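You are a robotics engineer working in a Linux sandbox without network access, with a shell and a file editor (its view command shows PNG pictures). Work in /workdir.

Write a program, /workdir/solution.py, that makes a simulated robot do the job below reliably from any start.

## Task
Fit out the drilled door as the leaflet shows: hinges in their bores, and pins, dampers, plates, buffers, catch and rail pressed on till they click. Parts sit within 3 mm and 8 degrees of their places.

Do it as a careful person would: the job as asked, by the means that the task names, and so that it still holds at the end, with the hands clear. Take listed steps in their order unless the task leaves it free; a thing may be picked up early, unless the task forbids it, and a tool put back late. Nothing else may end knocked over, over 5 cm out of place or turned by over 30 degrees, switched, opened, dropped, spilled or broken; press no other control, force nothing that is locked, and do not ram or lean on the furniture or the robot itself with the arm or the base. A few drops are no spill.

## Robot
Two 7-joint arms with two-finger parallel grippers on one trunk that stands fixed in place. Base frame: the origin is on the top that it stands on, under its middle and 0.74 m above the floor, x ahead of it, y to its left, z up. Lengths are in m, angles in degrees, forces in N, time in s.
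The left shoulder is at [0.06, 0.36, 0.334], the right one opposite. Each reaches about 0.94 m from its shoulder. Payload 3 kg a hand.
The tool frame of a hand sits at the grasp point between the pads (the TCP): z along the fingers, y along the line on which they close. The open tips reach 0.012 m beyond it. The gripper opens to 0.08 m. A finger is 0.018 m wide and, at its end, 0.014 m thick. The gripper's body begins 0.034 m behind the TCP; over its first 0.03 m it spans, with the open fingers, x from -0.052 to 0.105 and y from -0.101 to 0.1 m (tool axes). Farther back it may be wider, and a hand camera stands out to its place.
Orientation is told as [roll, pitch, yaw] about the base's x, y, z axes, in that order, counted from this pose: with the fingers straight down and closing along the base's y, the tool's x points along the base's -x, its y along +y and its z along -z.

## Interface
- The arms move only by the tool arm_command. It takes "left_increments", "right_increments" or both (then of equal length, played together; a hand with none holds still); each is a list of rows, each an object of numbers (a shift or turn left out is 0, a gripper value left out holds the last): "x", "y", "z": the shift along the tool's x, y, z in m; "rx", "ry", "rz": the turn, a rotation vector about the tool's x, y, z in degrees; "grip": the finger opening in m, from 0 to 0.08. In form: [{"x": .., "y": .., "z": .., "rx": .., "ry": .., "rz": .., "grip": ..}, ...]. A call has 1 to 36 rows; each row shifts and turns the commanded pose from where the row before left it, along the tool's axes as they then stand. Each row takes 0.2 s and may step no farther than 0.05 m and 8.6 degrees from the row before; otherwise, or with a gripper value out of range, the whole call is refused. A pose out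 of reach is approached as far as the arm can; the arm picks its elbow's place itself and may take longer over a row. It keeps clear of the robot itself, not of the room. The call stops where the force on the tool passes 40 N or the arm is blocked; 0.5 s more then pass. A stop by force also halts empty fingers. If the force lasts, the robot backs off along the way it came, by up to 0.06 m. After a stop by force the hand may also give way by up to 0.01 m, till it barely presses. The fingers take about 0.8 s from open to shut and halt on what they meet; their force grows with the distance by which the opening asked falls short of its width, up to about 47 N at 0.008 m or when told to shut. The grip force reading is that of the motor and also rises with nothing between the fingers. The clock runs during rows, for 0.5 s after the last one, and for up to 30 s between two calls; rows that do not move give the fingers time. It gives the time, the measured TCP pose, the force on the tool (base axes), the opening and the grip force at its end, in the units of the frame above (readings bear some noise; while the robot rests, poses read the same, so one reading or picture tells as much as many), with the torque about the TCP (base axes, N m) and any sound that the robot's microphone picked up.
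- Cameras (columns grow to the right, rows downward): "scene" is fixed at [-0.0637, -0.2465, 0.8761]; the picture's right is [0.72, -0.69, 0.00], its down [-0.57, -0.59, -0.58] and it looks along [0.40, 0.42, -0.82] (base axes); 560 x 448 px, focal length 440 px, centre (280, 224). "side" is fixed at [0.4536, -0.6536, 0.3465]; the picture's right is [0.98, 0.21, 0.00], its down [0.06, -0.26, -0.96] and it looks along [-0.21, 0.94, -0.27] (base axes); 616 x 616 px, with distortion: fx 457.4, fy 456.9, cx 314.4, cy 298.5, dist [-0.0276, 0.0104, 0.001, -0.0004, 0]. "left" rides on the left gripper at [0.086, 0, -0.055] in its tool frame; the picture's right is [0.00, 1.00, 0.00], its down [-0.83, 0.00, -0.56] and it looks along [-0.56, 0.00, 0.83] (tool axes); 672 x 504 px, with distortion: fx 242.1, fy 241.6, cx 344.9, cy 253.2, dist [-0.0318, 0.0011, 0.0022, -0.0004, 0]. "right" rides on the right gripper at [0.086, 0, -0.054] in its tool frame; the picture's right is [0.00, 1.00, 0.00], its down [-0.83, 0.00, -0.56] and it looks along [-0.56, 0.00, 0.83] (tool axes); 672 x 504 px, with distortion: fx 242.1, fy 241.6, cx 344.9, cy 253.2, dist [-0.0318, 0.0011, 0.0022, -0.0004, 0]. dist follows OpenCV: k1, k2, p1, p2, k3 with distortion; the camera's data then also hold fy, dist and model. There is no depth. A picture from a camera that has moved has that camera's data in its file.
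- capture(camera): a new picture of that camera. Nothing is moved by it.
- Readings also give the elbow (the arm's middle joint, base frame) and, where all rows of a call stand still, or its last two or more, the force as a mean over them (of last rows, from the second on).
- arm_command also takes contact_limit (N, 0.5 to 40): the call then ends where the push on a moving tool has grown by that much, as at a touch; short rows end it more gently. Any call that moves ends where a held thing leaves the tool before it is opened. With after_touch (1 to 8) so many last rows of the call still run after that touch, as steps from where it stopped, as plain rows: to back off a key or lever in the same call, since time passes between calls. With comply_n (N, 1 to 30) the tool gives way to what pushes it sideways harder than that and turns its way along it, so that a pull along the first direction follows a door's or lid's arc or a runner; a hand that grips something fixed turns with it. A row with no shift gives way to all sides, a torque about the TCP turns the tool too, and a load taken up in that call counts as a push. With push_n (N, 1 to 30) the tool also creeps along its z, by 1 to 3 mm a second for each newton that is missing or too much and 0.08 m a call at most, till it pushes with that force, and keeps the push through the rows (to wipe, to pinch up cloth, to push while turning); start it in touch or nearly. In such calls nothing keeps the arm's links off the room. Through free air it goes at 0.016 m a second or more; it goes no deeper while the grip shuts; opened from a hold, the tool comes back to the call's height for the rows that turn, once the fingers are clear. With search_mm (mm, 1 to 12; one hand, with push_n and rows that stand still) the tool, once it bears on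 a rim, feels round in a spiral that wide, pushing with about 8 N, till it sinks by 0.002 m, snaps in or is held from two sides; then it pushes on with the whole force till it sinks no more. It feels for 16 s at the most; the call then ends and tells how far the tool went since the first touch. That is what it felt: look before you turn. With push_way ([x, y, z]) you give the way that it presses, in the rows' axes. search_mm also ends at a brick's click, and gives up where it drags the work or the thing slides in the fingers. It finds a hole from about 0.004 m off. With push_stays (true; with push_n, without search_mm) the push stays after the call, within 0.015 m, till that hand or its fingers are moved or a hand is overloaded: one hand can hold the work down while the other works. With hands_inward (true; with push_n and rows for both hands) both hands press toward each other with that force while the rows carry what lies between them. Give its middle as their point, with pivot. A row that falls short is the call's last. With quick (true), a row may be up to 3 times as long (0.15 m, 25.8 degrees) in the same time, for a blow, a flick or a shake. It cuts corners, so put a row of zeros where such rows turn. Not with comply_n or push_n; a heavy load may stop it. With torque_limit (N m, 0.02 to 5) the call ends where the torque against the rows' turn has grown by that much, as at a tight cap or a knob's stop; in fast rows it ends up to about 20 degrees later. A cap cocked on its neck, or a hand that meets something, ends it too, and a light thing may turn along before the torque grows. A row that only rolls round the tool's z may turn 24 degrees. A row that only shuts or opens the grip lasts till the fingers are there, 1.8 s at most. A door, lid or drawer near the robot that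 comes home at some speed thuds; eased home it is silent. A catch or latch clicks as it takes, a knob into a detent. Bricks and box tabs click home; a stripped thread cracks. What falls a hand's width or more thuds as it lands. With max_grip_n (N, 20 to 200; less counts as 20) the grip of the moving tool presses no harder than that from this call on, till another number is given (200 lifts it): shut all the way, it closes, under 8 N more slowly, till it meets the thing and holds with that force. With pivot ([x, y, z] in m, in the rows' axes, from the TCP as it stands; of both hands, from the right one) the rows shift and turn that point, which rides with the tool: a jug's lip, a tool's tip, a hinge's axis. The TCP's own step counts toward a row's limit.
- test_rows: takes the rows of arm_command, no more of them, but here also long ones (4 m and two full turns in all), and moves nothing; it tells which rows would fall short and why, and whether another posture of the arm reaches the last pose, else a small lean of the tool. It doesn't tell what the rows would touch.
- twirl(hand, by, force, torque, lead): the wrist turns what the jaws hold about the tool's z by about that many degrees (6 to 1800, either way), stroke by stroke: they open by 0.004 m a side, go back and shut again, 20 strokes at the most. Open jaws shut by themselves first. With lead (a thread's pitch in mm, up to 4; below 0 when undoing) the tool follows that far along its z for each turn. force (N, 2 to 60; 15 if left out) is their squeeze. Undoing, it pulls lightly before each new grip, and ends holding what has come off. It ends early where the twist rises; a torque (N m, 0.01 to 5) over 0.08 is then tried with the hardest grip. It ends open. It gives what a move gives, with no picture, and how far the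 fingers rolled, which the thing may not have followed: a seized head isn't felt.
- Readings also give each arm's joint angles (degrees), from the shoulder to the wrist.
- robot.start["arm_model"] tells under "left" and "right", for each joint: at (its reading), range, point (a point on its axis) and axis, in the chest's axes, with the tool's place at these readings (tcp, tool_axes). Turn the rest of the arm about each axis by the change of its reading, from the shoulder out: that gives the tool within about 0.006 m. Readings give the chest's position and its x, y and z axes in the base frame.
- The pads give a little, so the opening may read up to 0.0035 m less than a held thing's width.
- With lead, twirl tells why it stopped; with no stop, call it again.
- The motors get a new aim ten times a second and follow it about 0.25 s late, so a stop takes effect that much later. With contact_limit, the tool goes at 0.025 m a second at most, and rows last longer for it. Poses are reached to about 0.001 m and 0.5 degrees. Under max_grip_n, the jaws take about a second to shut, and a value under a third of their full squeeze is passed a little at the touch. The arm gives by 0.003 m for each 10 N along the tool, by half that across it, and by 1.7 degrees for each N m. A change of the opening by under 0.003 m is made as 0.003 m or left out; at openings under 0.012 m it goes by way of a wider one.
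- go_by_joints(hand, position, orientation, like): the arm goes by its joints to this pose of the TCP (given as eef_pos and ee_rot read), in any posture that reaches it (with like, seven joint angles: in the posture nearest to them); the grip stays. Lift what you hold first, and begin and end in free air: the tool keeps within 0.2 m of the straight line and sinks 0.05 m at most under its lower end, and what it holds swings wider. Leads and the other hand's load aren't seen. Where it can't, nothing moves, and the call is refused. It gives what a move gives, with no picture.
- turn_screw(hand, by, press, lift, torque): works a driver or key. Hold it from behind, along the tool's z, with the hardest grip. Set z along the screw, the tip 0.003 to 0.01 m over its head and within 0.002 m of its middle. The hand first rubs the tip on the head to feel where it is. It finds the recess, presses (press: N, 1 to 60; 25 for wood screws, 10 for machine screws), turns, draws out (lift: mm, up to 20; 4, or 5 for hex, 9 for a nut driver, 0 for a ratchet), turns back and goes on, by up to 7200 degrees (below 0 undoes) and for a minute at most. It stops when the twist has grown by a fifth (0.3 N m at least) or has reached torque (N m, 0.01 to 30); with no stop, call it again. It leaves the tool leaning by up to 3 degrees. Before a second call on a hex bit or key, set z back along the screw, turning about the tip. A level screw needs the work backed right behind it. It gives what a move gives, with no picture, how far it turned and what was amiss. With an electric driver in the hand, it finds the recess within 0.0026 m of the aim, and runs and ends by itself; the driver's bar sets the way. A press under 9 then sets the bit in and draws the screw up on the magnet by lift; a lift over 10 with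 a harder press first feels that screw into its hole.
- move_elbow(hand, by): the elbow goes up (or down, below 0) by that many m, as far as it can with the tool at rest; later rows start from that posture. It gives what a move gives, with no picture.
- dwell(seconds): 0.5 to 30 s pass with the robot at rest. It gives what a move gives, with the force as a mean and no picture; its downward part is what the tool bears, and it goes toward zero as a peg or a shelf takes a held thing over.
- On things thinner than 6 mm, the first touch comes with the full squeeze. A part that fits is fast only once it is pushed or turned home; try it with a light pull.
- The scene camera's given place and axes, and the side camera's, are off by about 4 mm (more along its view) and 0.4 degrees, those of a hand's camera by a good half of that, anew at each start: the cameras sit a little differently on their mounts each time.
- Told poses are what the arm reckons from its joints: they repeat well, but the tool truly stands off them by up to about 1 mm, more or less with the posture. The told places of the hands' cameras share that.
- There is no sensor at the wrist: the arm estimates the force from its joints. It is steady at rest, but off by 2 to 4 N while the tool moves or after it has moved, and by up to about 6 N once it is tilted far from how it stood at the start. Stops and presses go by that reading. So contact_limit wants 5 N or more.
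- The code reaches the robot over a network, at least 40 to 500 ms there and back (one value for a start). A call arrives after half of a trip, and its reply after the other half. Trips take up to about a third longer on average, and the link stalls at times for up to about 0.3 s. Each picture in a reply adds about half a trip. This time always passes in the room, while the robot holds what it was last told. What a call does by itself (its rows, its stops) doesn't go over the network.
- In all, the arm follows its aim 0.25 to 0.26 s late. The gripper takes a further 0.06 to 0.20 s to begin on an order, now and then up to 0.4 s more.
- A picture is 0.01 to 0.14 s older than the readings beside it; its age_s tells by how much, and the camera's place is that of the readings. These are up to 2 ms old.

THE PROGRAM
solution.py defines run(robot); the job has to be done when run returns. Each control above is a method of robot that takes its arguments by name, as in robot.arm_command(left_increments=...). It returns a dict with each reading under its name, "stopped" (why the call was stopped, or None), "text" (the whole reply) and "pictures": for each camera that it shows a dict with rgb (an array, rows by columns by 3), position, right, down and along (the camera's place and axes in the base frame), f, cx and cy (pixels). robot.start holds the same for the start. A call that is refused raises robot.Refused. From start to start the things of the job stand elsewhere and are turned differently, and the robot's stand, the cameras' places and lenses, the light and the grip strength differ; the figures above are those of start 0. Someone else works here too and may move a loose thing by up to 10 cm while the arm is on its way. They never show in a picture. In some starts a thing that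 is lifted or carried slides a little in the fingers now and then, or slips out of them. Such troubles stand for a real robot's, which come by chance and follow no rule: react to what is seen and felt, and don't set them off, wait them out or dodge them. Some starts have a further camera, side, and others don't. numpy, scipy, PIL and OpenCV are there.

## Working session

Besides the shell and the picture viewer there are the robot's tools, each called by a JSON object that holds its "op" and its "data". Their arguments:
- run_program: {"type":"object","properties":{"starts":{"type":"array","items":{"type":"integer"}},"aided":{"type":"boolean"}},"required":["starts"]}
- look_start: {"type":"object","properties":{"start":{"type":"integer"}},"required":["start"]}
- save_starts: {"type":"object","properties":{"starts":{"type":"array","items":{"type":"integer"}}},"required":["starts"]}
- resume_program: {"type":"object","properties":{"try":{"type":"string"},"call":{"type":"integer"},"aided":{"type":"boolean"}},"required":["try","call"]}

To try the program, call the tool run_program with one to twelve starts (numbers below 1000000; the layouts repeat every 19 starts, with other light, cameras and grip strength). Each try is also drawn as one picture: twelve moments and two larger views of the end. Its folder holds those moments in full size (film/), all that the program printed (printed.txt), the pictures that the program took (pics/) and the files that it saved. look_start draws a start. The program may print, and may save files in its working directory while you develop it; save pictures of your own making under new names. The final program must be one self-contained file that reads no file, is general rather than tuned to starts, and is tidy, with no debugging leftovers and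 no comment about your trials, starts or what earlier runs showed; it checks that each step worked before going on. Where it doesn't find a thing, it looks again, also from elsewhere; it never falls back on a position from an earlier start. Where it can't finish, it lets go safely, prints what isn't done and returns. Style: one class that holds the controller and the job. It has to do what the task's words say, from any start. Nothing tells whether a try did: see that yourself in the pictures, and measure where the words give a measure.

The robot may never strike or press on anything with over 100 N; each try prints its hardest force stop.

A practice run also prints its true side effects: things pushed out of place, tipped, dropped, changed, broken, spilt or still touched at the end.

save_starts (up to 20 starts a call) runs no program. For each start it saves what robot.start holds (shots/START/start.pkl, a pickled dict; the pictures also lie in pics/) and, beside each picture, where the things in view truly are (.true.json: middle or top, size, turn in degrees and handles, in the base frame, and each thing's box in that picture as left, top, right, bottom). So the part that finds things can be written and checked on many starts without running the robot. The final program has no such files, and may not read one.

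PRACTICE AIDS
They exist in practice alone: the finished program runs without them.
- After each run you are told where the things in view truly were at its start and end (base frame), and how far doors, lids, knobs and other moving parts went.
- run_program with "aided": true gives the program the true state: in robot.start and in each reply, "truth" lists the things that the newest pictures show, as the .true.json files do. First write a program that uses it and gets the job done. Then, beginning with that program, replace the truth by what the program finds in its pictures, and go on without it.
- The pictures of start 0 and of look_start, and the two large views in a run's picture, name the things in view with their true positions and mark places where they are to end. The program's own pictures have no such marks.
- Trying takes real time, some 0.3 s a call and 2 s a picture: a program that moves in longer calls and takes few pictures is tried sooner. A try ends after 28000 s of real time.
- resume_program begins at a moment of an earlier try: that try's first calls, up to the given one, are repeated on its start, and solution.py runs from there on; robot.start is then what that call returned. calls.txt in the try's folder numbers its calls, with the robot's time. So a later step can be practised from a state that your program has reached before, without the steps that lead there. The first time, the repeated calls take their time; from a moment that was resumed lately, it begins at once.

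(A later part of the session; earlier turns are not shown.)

```bash
cd /workdir/dev; cat src/c_vis.py; cat job.py
```

```text
from b_things import *


# ---------------------------------------------------------------- seeing

def make_view(picture, correction, screens):
    axes = Rotation.from_matrix(np.transpose([picture[key] for key in ("right", "down", "along")])).as_rotvec(degrees=True)
    told = shift(1000 * np.array(picture["position"])) @ turn(axes)
    rgb = picture["rgb"].astype(np.float32)
    smooth = cv2.GaussianBlur(np.log(rgb + 25), (0, 0), 0.9)
    du, dv = (cv2.Sobel(smooth, -1, *order, scale=1 / 8) for order in ((1, 0), (0, 1)))
    tensor = np.dstack([(du * du - dv * dv).mean(2), (2 * du * dv).mean(2)])
    white = np.median(rgb[-50:], axis=(0, 1))
    red, green, blue = np.moveaxis(cv2.GaussianBlur(rgb, (0, 0), 0.7) * (white.mean() / white) + 8, 2, 0)
    hue, tinge = np.log(red / blue), np.log(green * green / red / blue)
    tints = np.dstack([np.minimum((80 - green) / 20, (0.3 - tinge) / 0.15) - np.maximum(abs(hue) - 0.3, 0) * 5,
                       (hue - 0.55) / 0.35, np.minimum(-hue - 0.35, np.log(blue / green)) / 0.25]).clip(0, 1)
    return Record(told=told, pose=told @ correction, rgb=rgb, tensor=tensor, tints=tints, screens=screens,
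                  noise=np.sqrt(np.median(norm(tensor, axis=2))), distortion=picture.get("dist", np.zeros(5)),
                  focus=np.array([picture["f"], picture.get("fy", picture["f"])]),
                  centre=np.array([picture["cx"], picture["cy"]]))


def project(view, points):
    local = (points - view.pose[:3, 3]) @ view.pose[:3, :3]
    x, y = np.moveaxis(np.clip(local[..., :2] / np.maximum(local[..., 2:], 1e-3), -2, 2), -1, 0)
    k1, k2, p1, p2, k3 = view.distortion
    r = x * x + y * y
    gain = 1 + r * (k1 + r * (k2 + r * k3))
    return np.stack([x * gain + 2 * p1 * x * y + p2 * (r + 2 * x * x),
                     y * gain + 2 * p2 * x * y + p1 * (r + 2 * y * y)], -1) * view.focus + view.centre


def sample(image, pixels):
    return cv2.remap(image, pixels.astype(np.float32), None, cv2.INTER_LINEAR)


def in_sight(view, points, screens):
    pixels = project(view, points)
    inside = ((pixels > 6) & (pixels < np.array(view.rgb.shape[1::-1]) - 7)).all(-1)
    eye, screens = view.pose[:3, 3], np.concatenate([view.screens, np.reshape(screens, (-1, 4, 4))])
    if inside.any():
        middle = points[inside].mean(0)
        spread, way = norm(points[inside] - middle, axis=1).max(), eye - middle
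        along = np.clip((screens[:, :3, 3] - middle) @ way / (way @ way), 0, 1)[:, None]
        near = norm(screens[:, :3, 3] - middle - along * way, axis=1) < spread + norm(screens[:, 3, :3], axis=1)
        inside[inside] = ~blocked(points[inside], eye, screens[near])
    return inside


def outline(form, poses, view, screens, every=1):
    """The edge samples of a shape at several poses, and which of them the view shows."""
    eyes = put(inv(poses), view.pose[None, :3, 3])
    edges = [np.broadcast_to(form.edges, (len(poses),) + form.edges.shape)]
    for solid in form.turned:
        x, y, _ = np.moveaxis((eyes - solid[:3, 3]) @ solid[:3, :3], 2, 0)
        flank = line(*np.outer([-1, 1], solid[:3, 2] * solid[3, 2]) + solid[:3, 3], form.step)
        for side in (1, -1):
            angle = np.arctan2(y, x) + side * np.arccos(np.minimum(1, solid[3, 0] / np.hypot(x, y)))
            offset = solid[3, 0] * np.stack([np.cos(angle), np.sin(angle)], 2) @ solid[:3, :2].T
            edges.append(flank + np.pad(offset, ((0, 0), (0, 0), (0, 4))))
    edges = np.concatenate(edges, 1)[:, ::every]
    own = edges[..., :3].reshape(-1, 3)
    shown = ~blocked(own, np.repeat(eyes[:, 0], edges.shape[1], 0), form.solids).reshape(edges.shape[:2])
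    points, ways = put(poses, edges[..., :3]), edges[..., 3:6] @ poses[:, :3, :3].transpose(0, 2, 1)
    shown[shown] = in_sight(view, points[shown], screens)
    pixels = project(view, points)
    normals = unit((project(view, points + ways / 2) - pixels)[..., ::-1] * [1, -1])
    lengths = every * edges[..., 6] * norm(np.cross(ways, unit(view.pose[:3, 3] - points)), axis=2)
    return points, pixels, normals, lengths * shown


def nearest_edges(view, pixels, normals, sigma):
    """For each sample, the offset in pixels of the likeliest picture edge, and the trust in it."""
    steps = np.arange(-2.5 * sigma - 1, 2.5 * sigma + 1.01, 0.5)
    tensor = sample(view.tensor, pixels[:, None] + steps[:, None] * normals[:, None])
    energy = norm(tensor, axis=2) + 1e-12
    u, v = normals.T[..., None]
    aligned = np.maximum((tensor[..., 0] * (u * u - v * v) + tensor[..., 1] * 2 * u * v) / energy, 0)[:, 1:-1]
    before, peak, after = np.sqrt([energy[:, :-2], energy[:, 1:-1], energy[:, 2:]])
    offset = steps[1:-1] + np.clip((before - after) / np.minimum(before - 2 * peak + after, -1e-9) / 4, -0.5, 0.5)
    trust = ((peak >= before) & (peak > after)) * aligned ** 2 * np.exp(-(offset / sigma) ** 2 / 2) / (
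        1 + (3 * view.noise / peak) ** 2)
    best = np.arange(len(pixels)), trust.argmax(1)
    return offset[best], trust[best]


def fit(form, pose, views, screens, slack=(20, 20, 20, 30, 30, 30), sigmas=(3, 2, 1.5, 1.2, 1, 0.8, 0.8),
        pinch=None, calibrate=False):
    """Moves a shape onto the edges in the views.

    Slack is how far it is expected to shift and turn: in the base's axes, or in those of the tool
    that pinches it. With calibrate, the mounting of the camera is corrected too.
    Gives the pose, and the matched and the visible edge length.
    """
    stiffness = 1 / np.square(tuple(slack) + ((4, 4, 6, 0.6, 0.6, 0.6) if calibrate else (1e-4,) * 6))
    total, axes = np.zeros(12), np.eye(3) if pinch is None else pinch[:3, :3]
    for sigma in sigmas:
        pivot = put(pose, form.middle) if pinch is None else put(pinch, 5 * Z)
        matrix, pull, matched, visible = np.diag(stiffness), -stiffness * total, 0, 0
        for view in views:
            edges = outline(form, pose[None], view, screens)
            points, pixels, normals, lengths = (part[edges[3] > 0] for part in edges)
            if len(points):
                offset, trust = nearest_edges(view, pixels, normals, sigma)
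                slope = 10 * ((project(view, points + np.eye(3)[:, None] / 10) - pixels) * normals).sum(2).T
                rows = np.c_[slope @ axes, np.radians(np.cross(points - pivot, slope)) @ axes,
                             -slope @ view.pose[:3, :3],
                             -np.radians(np.cross(points - view.pose[:3, 3], slope)) @ view.pose[:3, :3]]
                matrix += rows.T @ (rows * trust[:, None])
                pull += rows.T @ (trust * offset)
                matched, visible = matched + trust @ lengths, visible + lengths.sum()
        change = np.linalg.solve(matrix, pull)
        total += change
        pose = shift(pivot + axes @ change[:3]) @ turn(axes @ change[3:6]) @ shift(-pivot) @ pose
        for view in views if calibrate else ():
            view.pose = view.pose @ shift(change[6:9]) @ turn(change[9:])
    return pose, matched, visible


def colouring(form, poses, view, screens, nudges=np.zeros((1, 2))):
    """How well the tints in the view agree with the shape's spots, for each pose and each nudge in pixels."""
    score = np.zeros((len(poses), len(nudges)))
    for point, facing, tint in form.spots:
        points = put(poses, [point])[:, 0]
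        faces = (poses[:, :3, :3] @ facing * unit(view.pose[:3, 3] - points)).sum(1) >= 0.25 * norm(facing)
        seen = sample(view.tints, project(view, points)[:, None] + nudges)[..., tint]
        score += (faces & in_sight(view, points, screens))[:, None] * 24 * (seen - 0.65)
    return score


def sharpness(view, point):
    """The view's pixels per mm at a point."""
    return view.focus[0] / norm(view.pose[:3, 3] - point)


def sweep(form, poses, shifts, views, screens, tolerance):
    """A coarse score for each of the poses, moved by each of the small shifts."""
    middle, scores = put(poses, [form.middle]).mean((0, 1)), 0
    for view in views:
        _, pixels, normals, lengths = outline(form, poses, view, screens, every=1 + len(form.edges) // 130)
        nudges = project(view, middle + shifts) - project(view, middle)
        energy = norm(view.tensor, axis=2) + 1e-12
        strength = energy / (energy + (5 * view.noise) ** 2)
        angle = np.arctan2(view.tensor[..., 1], view.tensor[..., 0])
        size = 2 * int(tolerance * sharpness(view, middle) / 2 + 0.5) + 1
        maps = np.array([cv2.blur(cv2.dilate(strength * np.maximum(np.cos(angle - k * np.pi / 4), 0) ** 2,
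                                             np.ones((size, size))), (size, size)) for k in range(8)], np.float32)
        way = np.round(np.arctan2(normals[..., 1], normals[..., 0]) * 8 / np.pi).astype(int) % 8
        i, j = np.nonzero(lengths)
        stride = [1, maps.shape[2]]
        index = way[i, j] * maps[0].size + np.round(pixels[i, j]).astype(int) @ stride
        score = colouring(form, poses, view, screens, nudges)
        for k, nudge in enumerate(np.round(nudges).astype(int) @ stride):
            score[:, k] += np.bincount(i, lengths[i, j] * (maps.take(index + nudge, mode="clip") - 0.45), len(poses))
        scores = scores + score / len(views)
    return scores


def rating(form, pose, views, screens):
    """How strongly the views speak for a shape at a pose, in mm of edge."""
    total = 0
    for view in views:
        _, pixels, normals, lengths = (part[0] for part in outline(form, pose[None], view, screens))
        total += lengths @ (nearest_edges(view, pixels, normals, 1.3)[1] - 0.3)
        total += colouring(form, pose[None], view, screens).item()
    return total / len(views)


def floor(points, solids):
    """The height of the highest of the upright solids under each point."""
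    local = (points - solids[:, None, :3, 3]) @ solids[:, :3, :3]
    under = (abs(local[..., :2]) <= solids[:, 3:, :2]).all(2)
    return (under * (solids[:, 2, 3:] + solids[:, 3, 2:3])).max(0)


def resting_poses(form, spot, supports):
    """Poses in which the shape could rest about a spot: flat, leaning over a step, or stuck in a hole."""
    around = spot + put(turn(Z, np.arange(0, 360, 45)), [[0.8 * form.radius, 0, 0]])[:, 0]
    heights = floor(around, supports)
    downhill = (heights.mean() - heights) @ (around - spot)
    leans = [(np.eye(4), height) for height in np.unique(np.round(np.r_[heights, floor(spot[None], supports)]))]
    if np.ptp(heights) > 3 and not form.shaft:
        leans.append((turn(unit(np.cross(Z, downhill)), 22), heights.min()))
    groups = []
    for down, (lean, height) in product(form.rests, leans):
        upright = np.eye(4)
        upright[:3, :3] = Rotation.align_vectors([-Z], [down])[0].as_matrix()
        is_round = len(form.turned) == 2 and abs(down[2]) == 1
        poses = lean @ turn(Z, np.arange(0, 1 if is_round else 360, 10.0)) @ upright @ shift(-form.middle)
        lowest = put(poses, form.edges[:, :3])[..., 2].min(1)
        groups.append(shift(spot * [1, 1, 0] + np.outer(height - lowest, Z)) @ poses)
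        if form.shaft and down[2] == -1 and height > 20:
            groups += [at(z=-depth) @ groups[-1] for depth in (form.shaft / 2, form.shaft)]
    return groups


def recognise(forms, spot, views, supports, screens, reach=12, coarse=1, hints=()):
    """The likeliest (rating, shape, pose) readings of the thing near a spot, best first."""
    shifts = grid(reach, reach, 2 * coarse).reshape(-1, 3)
    shifts = shifts[norm(shifts, axis=1) <= reach + coarse]
    guesses = []
    for form in forms:
        groups = resting_poses(form, spot, supports)
        scores = sweep(form, np.concatenate(groups), shifts, views, screens, 1.5 * coarse)
        best = []
        for poses, score in zip(groups, np.split(scores, np.cumsum([len(poses) for poses in groups]))):
            for _ in range(min(2, len(poses))):
                i, j = np.unravel_index(score.argmax(), score.shape)
                best.append((score[i, j], form, shift(shifts[j]) @ poses[i]))
                score[np.arange(i - 3, i + 4) % len(score)] = -np.inf
        guesses += sorted(best, key=lambda guess: -guess[0])[:6]
    guesses.sort(key=lambda guess: -guess[0])
    readings = []
    for form, pose in [guess[1:] for guess in guesses[:8 // coarse]] + list(hints):
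        pose = fit(form, pose, views, screens, (3 * coarse, 3 * coarse, 1.5, 4, 4, 8),
                   (5,) * (coarse - 1) + (2.5, 2, 1.5, 1.2, 1))[0]
        readings.append((rating(form, pose, views, screens), form, pose))
    return sorted(readings, key=lambda reading: -reading[0])


def without(view, things, screens):
    """A copy of the view that lacks the edges of known things."""
    known = np.zeros(view.tensor.shape, np.float32)
    for thing in things:
        _, pixels, normals, lengths = (part[0] for part in outline(thing.shape, thing.pose[None], view, screens))
        half = 0.7 * thing.shape.step * sharpness(view, thing.pose[:3, 3]) + 1
        for pixel, (u, v) in zip(pixels[lengths > 0], normals[lengths > 0]):
            ends = np.round([pixel + half * np.array([v, -u]), pixel - half * np.array([v, -u])]).astype(int)
            cv2.line(known, *ends.tolist(), (u * u - v * v, 2 * u * v), 7)
    alike = (known * view.tensor).sum(2, keepdims=True) > 0.5 * norm(view.tensor, axis=2, keepdims=True)
    return Record(**{**vars(view), "tensor": view.tensor * ~alike})


def grid(half_x, half_y, step):
    """A table of level points about the origin."""
    x, y = (step * np.arange(-(half // step), half // step + 1) for half in (half_x, half_y))
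    return np.stack(np.meshgrid(x, y, [0.0], indexing="ij"), -1)[:, :, 0]


def locate(form, guess, reach, views, screens):
    """The pose of a large shape that stands within reach of a guess, and the share of its edges that match."""
    poses = combine(shift(grid(*reach, 24)), guess, turn(Z, np.arange(-12, 13, 3)))
    shifts = grid(8, 8, 8).reshape(-1, 3)
    scores = sweep(form, poses, shifts, views, screens, 9)
    fits = [fit(form, shift(shifts[scores[i].argmax()]) @ poses[i], views, screens, (20, 20, 0.001, 0.001, 0.001, 5),
                (5, 5, 4, 3, 2.5, 2, 1.5, 1.5)) for i in np.argsort(-scores.max(1))[:5]]
    pose, matched, visible = max(fits, key=lambda result: result[1])
    return pose, matched / (visible + 100)


def prominence(points, views, screens):
    """How much each point of a table of points 3 mm apart stands out in all views, by each tint and by edges."""
    total, weights = 0, 0.05
    for view in views:
        energy, way = norm(view.tensor, axis=2), view.pose[:3, 3] - points
        cues = sample(np.dstack([view.tints, energy / (energy + 0.045 ** 2)]), project(view, points))
        weight = (in_sight(view, points.reshape(-1, 3), screens).reshape(way.shape[:2])
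                  * (view.focus[0] * way[..., 2] / (way ** 2).sum(2)) ** 2)[..., None]
        total, weights = total + weight * np.sqrt(cv2.GaussianBlur(cues, (0, 0), 1.2)), weights + weight
    cues = (total / weights) ** 2
    return np.dstack([cv2.GaussianBlur(cues[..., :3], (0, 0), 0.8), cv2.GaussianBlur(cues[..., 3], (0, 0), 3.5)])


def clearest(views, point, screens, count):
    """Those of the views that show a point and what is round it best."""
    around = point + grid(8, 8, 8).reshape(-1, 3)
    worth = np.array([in_sight(view, around, screens).mean() * sharpness(view, point)
                      * unit(view.pose[:3, 3] - point)[2] for view in views])
    return [views[i] for i in np.argsort(-worth)[:count] if worth[i] > 0.4 * worth.max()]


def settled(form, pose, up=Z):
    """The pose, made to lie flat if it nearly does. A plate's ends look alike: its top is taken to point up."""
    if form is PLATE and pose[:3, 2] @ up < 0:
        pose = pose @ form.flip
    for down in -Z, *form.rests:
        lean = np.cross(pose[:3, :3] @ unit(down), -Z)
        if pose[2, :3] @ unit(down) < -0.995:
            pivot = put(pose, form.middle)
            return shift(pivot) @ turn(np.degrees(lean)) @ shift(-pivot) @ pose
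    return pose


def discover(points, ground, views, supports, screens):
    """The (rating, shape, pose) of the small parts that the views show on the given ground."""
    readings = []
    kinds = ([PIN], [BUFFER], [CATCH], [HINGE, DAMPER, PLATE])
    for forms, score, least in zip(kinds, np.moveaxis(prominence(points, views, screens), 2, 0), (0.27, 0.3, 0.15, 0.27)):
        score = score * ground
        peaks = (score == cv2.dilate(score, np.ones((7, 7)))) & (score > least)
        for spot, peak in zip(points[peaks], score[peaks]):
            best = clearest(views, spot, screens, 4)
            found = recognise(forms, spot, best, supports, screens, 0.3 * forms[0].radius + 4)[:1] if best else []
            readings += found
    parts = []
    for rated, form, pose in sorted(readings, key=lambda reading: -reading[0]):
        if rated > form.evidence and all(clearance(place(pose, form.solids), place(other_pose, other.solids))
                                             > (-0.5 if other.shaft else 3) for _, other, other_pose in parts):
            parts.append((rated, form, settled(form, pose)))
    return parts
from dv import *
import traceback
def main(robot,ck=None,order=None,pre=None):
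    try:
        if not ck:
            c=Dev(Spy(robot))
            if order: c.seats=[c.seats[i] for i in order]
            if pre: pre(c)
            return c.run()
        c=Dev.resume(Spy(robot),'/workdir/runs/'+ck); c.note(robot.start)
        if pre: pre(c)
        try:
            if order: c.seats=[c.seats[i] for i in order]+[s for i,s in enumerate(c.seats) if i not in order and s.done]
            c.fill_seats()
        except Setback as e: print('Stopped',e)
        c.finish()
    except Exception: traceback.print_exc(file=sys.stdout)
```

```bash
cd /workdir/dev; sed -n 1,480p src/d_ctl.py
```

```text
from c_vis import *

# ---------------------------------------------------------------- the controller and the job

CAMERA = at(86, 0, -55) @ turn(Y, -34) @ turn(Z, 90)
STAND_OFF, HOVER = 35, 14
SIDEWAYS_GIVE = 0.15


def ceiling(height):
    """The space under a height, for the arms to keep out of while it is not known what stands there."""
    return box(0, 900, -1000, 1000, 0, height)


def tilt(poses):
    """How far the tools point away from straight down."""
    return np.degrees(np.arccos(np.clip(-poses[..., 2, 2], -1, 1)))


def crowding(gap, least, scale):
    """The cost of coming this close to something."""
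    return np.where(gap > least, 3 * np.exp((least - np.maximum(gap, least)) / scale), np.inf)


def centre(thing):
    return put(thing.pose, thing.shape.middle)


class DoorFitter:
    def __init__(self, robot):
        self.robot = robot
        self.random = np.random.default_rng(0)
        self.arms, self.fixed = [], [TABLE, *TRUNK]
        for name, model in robot.start["arm_model"].items():
            sign = np.sign(model["axis"][0][2])
            shoulder = 1000 * np.add(robot.start["chest position"], model["point"][1])
            self.arms.append(Record(name=name, signs=np.array([sign, 1] * 3 + [sign]), limits=np.array(model["range"]),
                                    shoulder=shoulder, side=np.sign(shoulder[1]), correction=np.eye(4), load=None,
                                    parked=np.array([-45, -30, 0, 141, 0, 69, 0.0]), refused=[], balks=0))
            foot = shift(shoulder * [1, 1, 0])
            self.fixed += [cylinder(66, 0, 280, foot), cylinder(98, 0, 150, foot), box(-160, -40, -95, 95, 0, 120, foot)]
        self.unknown = ceiling(290)
        self.board = self.door = self.leaflet = None
        self.parts, self.mislaid, self.doubts = [], [], []
        self.seats = [Record(shape=form, pose=pose, part=None, done=False, steps=0) for form, pose in SEATS]
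        self.door_in_doubt = False
        self.clicks = self.snags = 0
        self.note(robot.start)

    # ------------------------------------------------------------ what is where

    def things(self, *but):
        return [thing for thing in (self.board, self.door, self.leaflet, *self.parts)
                if thing and not any(thing is one for one in but)]

    def scenery(self, *but):
        return np.concatenate([self.fixed] + [place(thing.pose, thing.shape.solids) for thing in self.things(*but)])

    def supports(self):
        return np.concatenate([[TABLE]] + [place(thing.pose, thing.shape.solids) for thing in (self.board, self.door)])

    def other(self, arm):
        return self.arms[arm is self.arms[0]]

    def body(self, arm):
        upper, lower, _ = arm_solids(arm, arm.joints)
        return np.concatenate([upper, lower, place(arm.pose, hand_solids(arm.opening))])

    def add_part(self, form, pose, score):
        self.parts.append(Record(shape=form, pose=pose, rating=score, seat=None, tries=0, moves=0))
        self.log("found", form.name, centre(self.parts[-1]), score)
        return self.parts[-1]

    def relocate(self, thing, pose):
        for part in self.parts if thing is self.door else ():
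            if part.seat:
                part.pose = pose @ inv(thing.pose) @ part.pose
        thing.pose = pose

    def lose(self, part):
        """Forgets a part and marks the place for a new look."""
        self.parts = [one for one in self.parts if one is not part]
        self.mislaid.append(centre(part) * [1, 1, 0])
        self.unseat(part)

    def unseat(self, part):
        if part.seat:
            part.seat.part, part.seat.done, part.seat = None, False, None

    def note(self, reply):
        for arm in self.arms:
            roll, pitch, yaw = reply[arm.name + "_ee_rot"]
            pose = (shift(1000 * np.array(reply[arm.name + "_eef_pos"]))
                    @ turn(Z, yaw) @ turn(Y, pitch) @ turn(X, roll) @ DOWN)
            if arm.load:
                arm.load.pose = pose @ inv(arm.pose) @ arm.load.pose
            arm.pose = pose
            arm.joints = np.array(reply[arm.name + "_joint angles"])
            arm.opening = 1000 * reply[arm.name + "_finger_gap"]
            arm.force = np.array(reply[arm.name + "_contact_force"])
        self.clicks += sum(row.count("snap") + row.count("click") for row in reply["text"].splitlines()
                           if row.startswith("heard"))
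        for arm in self.arms:
            if arm.load and arm.opening < 1.5:
                part, arm.load = arm.load, None
                self.lose(part)
                raise Setback("the %s has slipped away" % part.shape.name)
        return reply

    # ------------------------------------------------------------ moving

    def command(self, arm, rows, **options):
        return self.note(self.robot.arm_command(**{arm.name + "_increments": rows}, **options))

    def glide(self, arm, goal, step=15, **options):
        """Moves the tool in a straight line; tells whether the move ran to its end."""
        change = inv(arm.pose) @ goal
        spin = turn_vector(change)
        count = int(max(norm(change[:3, 3]) / step, norm(spin) / 6)) + 1
        rows = [dict(zip(("x", "y", "z", "rx", "ry", "rz"),
                         np.r_[put(turn(spin, -i / count), change[:3, 3]) / 1000 / count, spin / count].tolist()))
                for i in range(count)]
        return not self.command(arm, rows, **options)["stopped"]

    def shun(self, arm, joints):
        """Notes a posture that the arm will not take."""
        arm.refused = arm.refused[-5:] + [joints]

    def steer(self, arm, goal):
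        """Brings the tool precisely to a pose close by, through free air."""
        for tolerance in 0.4, 0.6, 0.8:
            self.glide(arm, goal)
            if norm((arm.pose - goal)[:2, 3]) < tolerance:
                return
        if norm((arm.pose - goal)[:3, 3]) > 2:
            self.shun(arm, arm.joints)
            raise Setback("the hand does not get where it should")

    def lift(self, arm, height):
        if height > 0:
            self.glide(arm, at(z=height) @ arm.pose)

    def grip(self, arm, opening):
        self.command(arm, [{"grip": float(min(opening, 80)) / 1000}])

    def spread(self, arm):
        """Opens the fingers out of the camera's view, well above the table."""
        if arm.opening < 70 and not arm.load:
            self.lift(arm, 115 - arm.pose[2, 3])
            self.grip(arm, 80)

    def carried(self, arm):
        """The solids of the hand and its load, in the tool's frame."""
        load = [place(inv(arm.pose) @ arm.load.pose, arm.load.shape.solids)] if arm.load else []
        return np.concatenate([hand_solids(arm.opening), *load])

    def gateway(self, arm, pose, like, rise=0):
        """Where a free, straight way up from a tool pose leaves the low space, and the joint angles there."""
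        carried = self.carried(arm)
        if not rise and not 0 < -clearance(place(pose, carried), self.unknown) < 150:
            return pose, None
        slants = np.vstack([Z, unit(Z / 10 - pose[:3, 2]), (turn(Z, np.arange(0, 360, 45)) @ turn(Y, 20))[:, :3, 2],
                            unit(Z + self.random.uniform(-1, 1, (60, 3)) * [1, 1, 0])])
        spins = self.random.normal(0, 14, slants.shape) * (np.arange(len(slants)) >= 10)[:, None]
        depth = -clearance(place(pose @ turn(spins), carried), self.unknown)
        moves = slants * (np.clip(depth, rise, 160)[:, None] + 4) / np.maximum(slants[:, 2:], 0.55)
        trails = shift(np.linspace(0, moves, 9, axis=1)) @ pose @ turn(np.linspace(0, spins, 9, axis=1))
        gaps = clearance(place(trails, carried), [*self.scenery(arm.load), *self.body(self.other(arm))])
        joints, cost = best_postures(arm, trails[:, -1], like, pull=0.03)
        cost += (3 * np.exp(-gaps[:, 1:].min(1) / 4) + 3 * np.exp(-gaps[:, -1] / 8) + 5 * (1 - slants[:, 2])
                 + norm(spins, axis=1) / 12 + spins.any(1))
        return trails[cost.argmin(), -1], joints[cost.argmin()] if np.isfinite(cost.min()) else None

    def room(self, arm, joints):
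        """The clearance of the arm and its load at each of these joint angles: from things and from the unknown."""
        upper, lower, tool = arm_solids(arm, joints)
        lower, partner = np.concatenate([lower, place(tool, self.carried(arm))], 1), self.body(self.other(arm))
        known = clearance(lower, np.concatenate([self.scenery(arm.load), partner]))
        return np.array([np.minimum(known, clearance(upper, [*partner, *TRUNK])), clearance(lower, self.unknown)])

    def passable(self, arm, start, end):
        """Whether the direct way keeps well clear of things, and leaves and enters the low space steeply."""
        joints = np.linspace(start, end, int(abs(end - start).max() / 1.5) + 4)
        if any(abs(joints[3:] - refused).max(1).min() < min(8, abs(start - refused).max()) for refused in arm.refused):
            return False
        if arm.balks < 2 and slackness(joints).min() < min(slackness(start) - 2, slackness(end) - 2, 17):
            return False
        spots, room = arm_frames(arm, joints)[-1][:, :2, 3], self.room(arm, joints)
        needed = [room[:, [i]] + [norm(joints - joints[i], axis=1) / 2, 2 * norm(spots - spots[i], axis=1) - 30]
                  for i in (0, -1)]
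        return (room > np.minimum(np.minimum(*needed), [[20], [0]]) - 1.5).all()

    def route(self, arm, goal):
        """Joint angles to pass through on a free and low way to the goal, or None."""
        if self.passable(arm, arm.joints, goal):
            return [goal]
        ends = np.array([arm.joints, goal])
        tools = arm_frames(arm, ends)[-1]
        raised = combine(shift(np.outer([25, 50, 80, 120, 200], Z)), tools)
        backed = (tools @ shift(np.outer([40, 100], -Z))[:, None]).reshape(-1, 4, 4)
        spots = self.random.uniform([250, -350, 120], [480, 350, 400], (60, 3)) + arm.shoulder * Y / 2
        aloft = shift(spots) @ turn(Z, self.random.uniform(-150, 150, 60)) @ DOWN
        between = np.linspace(*ends, 7)[1:-1].repeat(8, 0) + self.random.normal(0, 8, (40, 7))
        arched = arm_frames(arm, between)[-1]
        arched[:, 2, 3] = np.maximum(arched[:, 2, 3], self.random.uniform(130, 330, 40))
        nodes, cost = best_postures(arm, np.concatenate([raised, backed, aloft, arched]),
                                    np.concatenate([np.tile(ends, (37, 1)), between]), pull=0.05)
        nodes = nodes[np.isfinite(cost) & (slackness(nodes) > 17)]
        bent = np.concatenate([nodes[:10], np.linspace(*ends, 9)])
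        bent = bent[(bent[:, 5] < 20) & (abs(bent[:, 4]) > 60)]
        bent[:, 5] = 20
        nodes = np.concatenate([nodes, bent])
        nodes = np.concatenate([ends, nodes[(self.room(arm, nodes).T > [10, 0]).all(1)]])
        toll = np.minimum(10 * strain_of(arm, nodes), 200) + arm_frames(arm, nodes)[-1][:, 2, 3] / (4 if arm.load else 20)
        queue, reached = [(0, 0, [0])], set()
        while queue:
            _, spent, path = heapq.heappop(queue)
            if path[-1] in reached or len(path) > 1 and not self.passable(arm, *nodes[path[-2:]]):
                continue
            if path[-1] == 1:
                return list(nodes[path[1:]])
            reached.add(path[-1])
            for i in set(range(len(nodes))) - reached if len(path) < 6 else ():
                total = spent + norm(nodes[i] - nodes[path[-1]]) + toll[i] * (i != 1)
                heapq.heappush(queue, (total + norm(nodes[i] - goal), total, path + [i]))

    def swing(self, arm, goal):
        """Goes straight to these joint angles in short legs; tells whether it arrived."""
        for joints in np.linspace(arm.joints, goal, int(abs(goal - arm.joints)[:6].max() / 55) + 2)[1:]:
            tool = arm_frames(arm, joints)[-1]
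            angles = Rotation.from_matrix((tool @ DOWN)[:3, :3]).as_euler("xyz", degrees=True)
            try:
                reply = self.note(self.robot.go_by_joints(hand=arm.name, position=(tool[:3, 3] / 1000).tolist(),
                                                          orientation=angles.tolist(), like=joints.tolist()))
            except self.robot.Refused:
                self.shun(arm, joints)
                return False
            if reply["stopped"] or abs(arm.joints - joints).max() > 40:
                return False
        return True

    def travel(self, arm, goal):
        """Goes to these joint angles round all that is known; tells whether it arrived."""
        way_out, joints = self.gateway(arm, arm.pose, arm.joints, rise=50 * (arm.balks == 3))
        if joints is not None:
            self.glide(arm, way_out, step=20)
        route = self.route(arm, goal)
        arrived = bool(route) and all(self.swing(arm, joints) for joints in route)
        arm.balks = 0 if arrived else arm.balks % 3 + 1
        return arrived

    def go_above(self, arm, pose, like=None):
        """Goes to where the straight way down to a pose begins; tells whether any of that way is left."""
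        for _ in range(3):
            joints, cost = best_postures(arm, pose[None], *((arm.joints, 0) if like is None else (like, 0.1)))
            entry = self.gateway(arm, pose, joints[0])[1]
            if np.isfinite(cost[0]) and self.travel(arm, joints[0] if entry is None else entry):
                return entry is not None
        raise Setback("no free way for the %s arm" % arm.name)

    def go_to(self, arm, pose, like=None):
        if self.go_above(arm, pose, like) and not self.glide(arm, pose):
            raise Setback("the %s hand is stopped on its way" % arm.name)

    def go_near(self, arm, pose, like):
        """Goes straight to a pose if that is a short, free way, and else through the open space."""
        change = inv(arm.pose) @ pose
        trail = arm.pose @ shift(np.linspace(0, change[:3, 3], 12)) @ turn(np.linspace(0, turn_vector(change), 12))
        gaps = clearance(place(trail, self.carried(arm)), self.scenery(arm.load))
        if norm(change[:3, 3]) > 110 or abs(like - arm.joints).max() > 50 or gaps.min() < min(gaps[0], gaps[-1], 6) - 1:
            self.go_to(arm, pose, like)
        else:
            self.glide(arm, pose)

    def park(self, arm):
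        if abs(arm.joints - arm.parked).max() > 10:
            self.go_to(arm, arm_frames(arm, arm.parked)[-1], arm.parked)

    # ------------------------------------------------------------ looking

    def capture(self, arm):
        picture = self.robot.capture(camera=arm.name)["pictures"][arm.name]
        own = self.body(arm)
        own = own[norm(own[:, :3, 3] - put(arm.pose, CAMERA[:3, 3]), axis=1) > 50]
        return make_view(picture, arm.correction, np.concatenate([own, self.body(self.other(arm))]))

    def observe(self, arm, points, distance, count, target=None):
        """Takes pictures that show the points from about that distance and from different sides."""
        screens = np.concatenate([self.scenery(target), self.body(self.other(arm))])
        views, draw, size = [], self.random.uniform, 300
        while len(views) < count and size < 3000:
            tools = turn(Z, draw(-180, 180, size)) @ DOWN @ turn(Y, draw(-25, 45, size)) @ turn(X, draw(-20, 20, size))
            bearing = unit(np.c_[draw(-0.5, 0.5, size), draw(-0.45, 0.1, size), np.ones(size)])
            aim = put(CAMERA, bearing * distance * draw(0.9, 1.1 + size / 3000, (size, 1)))
            tools = shift(self.random.choice(points, size)) @ tools @ shift(-aim)
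            hands = place(tools, hand_solids(arm.opening))
            tools = tools[(clearance(hands, screens) >= 20) & (clearance(hands, self.unknown) > 2)]
            joints, cost = best_postures(arm, tools, arm.joints, pull=0.008)
            local = put(inv(tools @ CAMERA), points)
            worth = (abs(local[..., 0]) < 1.1 * local[..., 2]) & (abs(local[..., 1] / local[..., 2] + 0.35) < 0.55)
            worth = worth * np.minimum(1, distance / norm(local, axis=2)) ** 2
            eyes = (tools @ CAMERA)[:, None, :3, 3] + 0 * points
            for view in views:
                alike = (unit(eyes - points) * unit(view.pose[:3, 3] - points)).sum(2)
                near = np.minimum(1, distance / norm(view.pose[:3, 3] - points, axis=1)) ** 2
                worth *= 1 - in_sight(view, points, screens) * near * (0.4 + 0.55 * np.exp(4 * (alike - 1)))
            for i in np.nonzero(np.isfinite(cost))[0]:
                worth[i] *= ~blocked(points, eyes[i], screens)
            cost -= 3 * np.log(worth.mean(1) + 1e-9)
            order = np.argsort(cost)[:40]
            order = order[cost[order] < 40]
            if any(self.travel(arm, joints[i]) for i in order[self.room(arm, joints[order])[0] > 12][:4]):
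                views.append(self.capture(arm))
            else:
                size *= 3
        if not views:
            raise Setback("no place to look from")
        return views

    def close_views(self, arm, part, count):
        """Pictures of a part from near by, without the edges of other things."""
        views = self.observe(arm, centre(part) + grid(6, 6, 6).reshape(-1, 3)[::2] + 3 * Z, 150, count, part)
        return [without(view, self.things(part), self.scenery()) for view in views]

    def refit(self, thing, views, slack=(3, 3, 0.3, 0.02, 0.02, 1), sigmas=(4, 3, 2, 1.5, 1, 0.8), pinch=None):
        """Corrects a thing's pose by these views; tells whether they agree that it is there."""
        pose, matched, visible = fit(thing.shape, thing.pose, views, self.scenery(thing), slack, sigmas, pinch)
        self.log("refit", thing.shape.name, (pose - thing.pose)[:3, 3], turn_vector(pose @ inv(thing.pose)), matched, visible)
        if matched < (0.45 if thing is self.door else 0.3) * (visible - 20):
            return False
        self.relocate(thing, pose)
        return True

    def find_workplace(self):
        """Finds the board, the door and the leaflet from above."""
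        for arm in self.arms:
            self.lift(arm, 350 - arm.pose[2, 3])
        views = []
        for x, y in ((330, 150), (390, 0), (360, 300)):
            for arm in self.arms:
                self.park(self.other(arm))
                self.go_to(arm, at(x, y * arm.side, 380) @ DOWN)
                views.append(self.capture(arm))
            board = locate(BOARD, at(310, 0, 9), (72, 336), views, ())
            door = locate(DOOR, board[0] @ at(z=18), (48, 48), views, ())
            leaflet = locate(LEAFLET, board[0] @ at(170, 0, -9), (72, 120), views, ())
            self.log("workplace", [(pose[:3, 3], turn_vector(pose)[2].round(1), round(share, 2)) for pose, share in (board, door, leaflet)])
            if min(board[1], door[1], leaflet[1]) > 0.3:
                self.board, self.door, self.leaflet = (Record(shape=form, pose=found[0]) for form, found in (
                    (BOARD, board), (DOOR, door), (LEAFLET, leaflet)))
                self.unknown = ceiling(88)
                self.fixed += [box(-400, 600, 650 * side, 1100 * side, -9, 150, board[0]) for side in (1, -1)]
                return
        raise Setback("the door is not to be seen")

    def calibrate(self, arm):
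        """Learns how the camera sits on the hand, by turning the hand above the door."""
        self.park(self.other(arm))
        poses = combine(self.door.pose, shift(grid(20, 90, 20) + 105 * Z), turn(Z, np.arange(0, 360, 45)), DOWN)
        joints, cost = best_postures(arm, poses, arm.joints, pull=0)
        turns = np.repeat(joints[np.argsort(cost)[:60], None], 4, 1)
        turns[..., 6] = arm.limits[6].mean() + np.array([-130, -45, 45, 130])
        room = self.room(arm, turns.reshape(-1, 7))[0].reshape(-1, 4)
        views = [self.capture(arm) for joints in turns[(room > 15).sum(1).argmax()]
                 if self.room(arm, joints[None])[0, 0] > 15 and self.travel(arm, joints)]
        pose, matched, visible = fit(DOOR, self.door.pose, views, self.scenery(self.door), (20, 20, 0.001, 0.2, 0.2, 5),
                                     (6, 5, 4, 3, 2, 1.5, 1, 1, 0.8, 0.8), calibrate=True)
        if len(views) < 3 or matched < 0.4 * visible:
            raise Setback("the %s camera cannot be calibrated" % arm.name)
        arm.correction = inv(views[0].told) @ views[0].pose
        self.door.pose = shift(pose[:3, 3]) @ turn(Z, turn_vector(pose)[2])
        self.log("calibrated", len(views), matched / visible, pose[:3, 3], turn_vector(pose), arm.correction[:3, 3], turn_vector(arm.correction) * 10)

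    def survey(self, arm, middle, reach, count):
        """Looks over an area afresh and notes the loose parts in it."""
        self.park(self.other(arm))
        self.spread(arm)
        points = grid(*reach, 3) + middle
        points[..., 2] = floor(points.reshape(-1, 3), self.supports()).reshape(points.shape[:2]) + 7
        ground = clearance(place(shift(points), [cylinder(1, 0, 1)]),
                           [*self.fixed[1:], *place(self.leaflet.pose, LEAFLET.solids)], 8.0) > 6
        views = self.observe(arm, points[::14, ::14][ground[::14, ::14]] + 15 * Z, 250, count)
        for thing in self.board, self.door, self.leaflet:
            self.refit(thing, views, (3, 3, 0.001, 0.001, 0.001, 1))
        self.parts = [part for part in self.parts
                      if part.seat or (abs(centre(part) - middle)[:2] > np.subtract(reach, 15)).any()]
        if not any(part.shape is RAIL for part in self.parts):
            self.find_rail(views, points[8::16, 8::16][ground[8::16, 8::16]])
        screens = self.scenery()
        views = [without(view, self.things(), screens) for view in views]
        for rated, form, pose in discover(points, ground, views, self.supports(), screens):
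            if all(clearance(place(pose, form.solids), place(part.pose, part.shape.solids)) > -1 for part in self.parts):
                self.add_part(form, pose, rated)

    def find_rail(self, views, spots):
        """Looks for the rail in its rack, and else lying about the spots."""
        rail = self.add_part(RAIL, self.board.pose @ at(0, -315, 5) @ turn(Z, 90), 0)
        if self.refit(rail, views, (1, 1, 0.5, 1, 1, 0.5)):
            return
        self.parts.pop()
        screens = self.scenery()
        views = [without(view, self.things(), screens) for view in views]
        readings = [reading for spot in spots if (best := clearest(views, spot, screens, 2))
                    for reading in recognise([RAIL], spot, best, self.supports(), screens, 32, coarse=4)]
        rated, _, pose = max(readings, key=lambda reading: reading[0], default=(0, RAIL, None))
        if rated > RAIL.radius:
            self.add_part(RAIL, settled(RAIL, pose), rated)

    def survey_table(self):
        for arm in self.arms:
            self.survey(arm, put(self.board.pose, [15, 275 * arm.side, 0]), (315, 300), 7)

    def handiest(self, spot):
        """The arm that is best placed to look at a spot; after setbacks, at times the other one."""
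        arm = min(self.arms, key=lambda arm: abs(norm((spot - arm.shoulder)[:2]) - 450))
        return self.other(arm) if self.snags % 4 == 3 else arm

    def look_round(self):
        """Looks afresh at the place from which a part has gone."""
        spot = self.mislaid[-1]
        self.survey(self.handiest(spot), spot, (140, 140), 4)
        self.doubts.append(self.mislaid.pop())

    def find_door(self, arm):
        """Finds the door again from above."""
        self.park(self.other(arm))
        views = self.observe(arm, put(self.door.pose, grid(110, 170, 55).reshape(-1, 3) + 2 * Z), 260, 3)
        if not self.refit(self.door, views, (5, 5, 0.001, 0.001, 0.001, 2)):
            pose, share = locate(DOOR, self.door.pose, (120, 120), views, ())
            if share < 0.3:
                raise Setback("the door is not to be seen")
            self.relocate(self.door, pose)
        self.door_in_doubt = False
        for seat in self.seats:
            if seat.shape is HINGE and seat.part and not self.pinned(seat):
                self.check_hinge(seat.part, views)

    def pinned(self, cup):
        return any(seat.part and seat.shape is PIN and norm((seat.pose - cup.pose)[:3, 3]) < 40 for seat in self.seats)

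    def check_hinge(self, part, views):
        """A hinge that has turned or risen in its bore counts as loose again."""
        poses = combine(part.pose, shift(np.outer([0, 5, 10], Z)), turn(Z, np.arange(-30, 31, 5)))
        scores = sweep(HINGE, poses, np.zeros((1, 3)), views, self.scenery(part), 2)
        pose = fit(HINGE, poses[scores.argmax()], views, self.scenery(part), (1, 1, 2, 3, 3, 5))[0]
        error = inv(part.pose) @ pose
        self.log("hinge off by", error[:3, 3], turn_vector(error))
        if error[2, 3] > 3 or abs(turn_vector(error)[2]) > 4:
            part.pose = pose
            self.unseat(part)

    def examine(self, part):
        """What the thing at a part's place is and how it lies, seen from close by; None if there is nothing."""
        arm = self.handiest(centre(part))
        self.park(self.other(arm))
        self.spread(arm)
        views, form = self.close_views(arm, part, 3), part.shape
        readings = recognise(() if form is RAIL else SMALL_PARTS, centre(part), views, self.supports(),
                             self.scenery(part), hints=[(form, part.pose), (form, part.pose @ form.flip)])
        self.log("inspect", form.name, [(round(r), f.name, round(p[2, 2], 1)) for r, f, p in readings[:4]], put(readings[0][2], readings[0][1].middle))
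        rated, form, pose = readings[0]
        if rated > form.evidence:
            return rated, form, settled(form, pose, Z / 2 + part.pose[:3, 2] * (part.shape is form))

    def inspect(self, part):
        """Makes sure of a loose part before it is taken."""
        reading = self.examine(part)
        if not reading:
            self.lose(part)
            raise Setback("the %s is not where it was" % part.shape.name)
        part.rating, part.shape, part.pose = reading

    # ------------------------------------------------------------ planning

    def ways(self, arm, poses, grasps, part, rise, least=0.4, pull=0):
        """For each grasp, the easiest of the part's poses to use it at: cost, pose and joint angles.

        The hand has to be free to rise by so much and to back off along its fingers.
        """
        obstacles = self.scenery(part)
```

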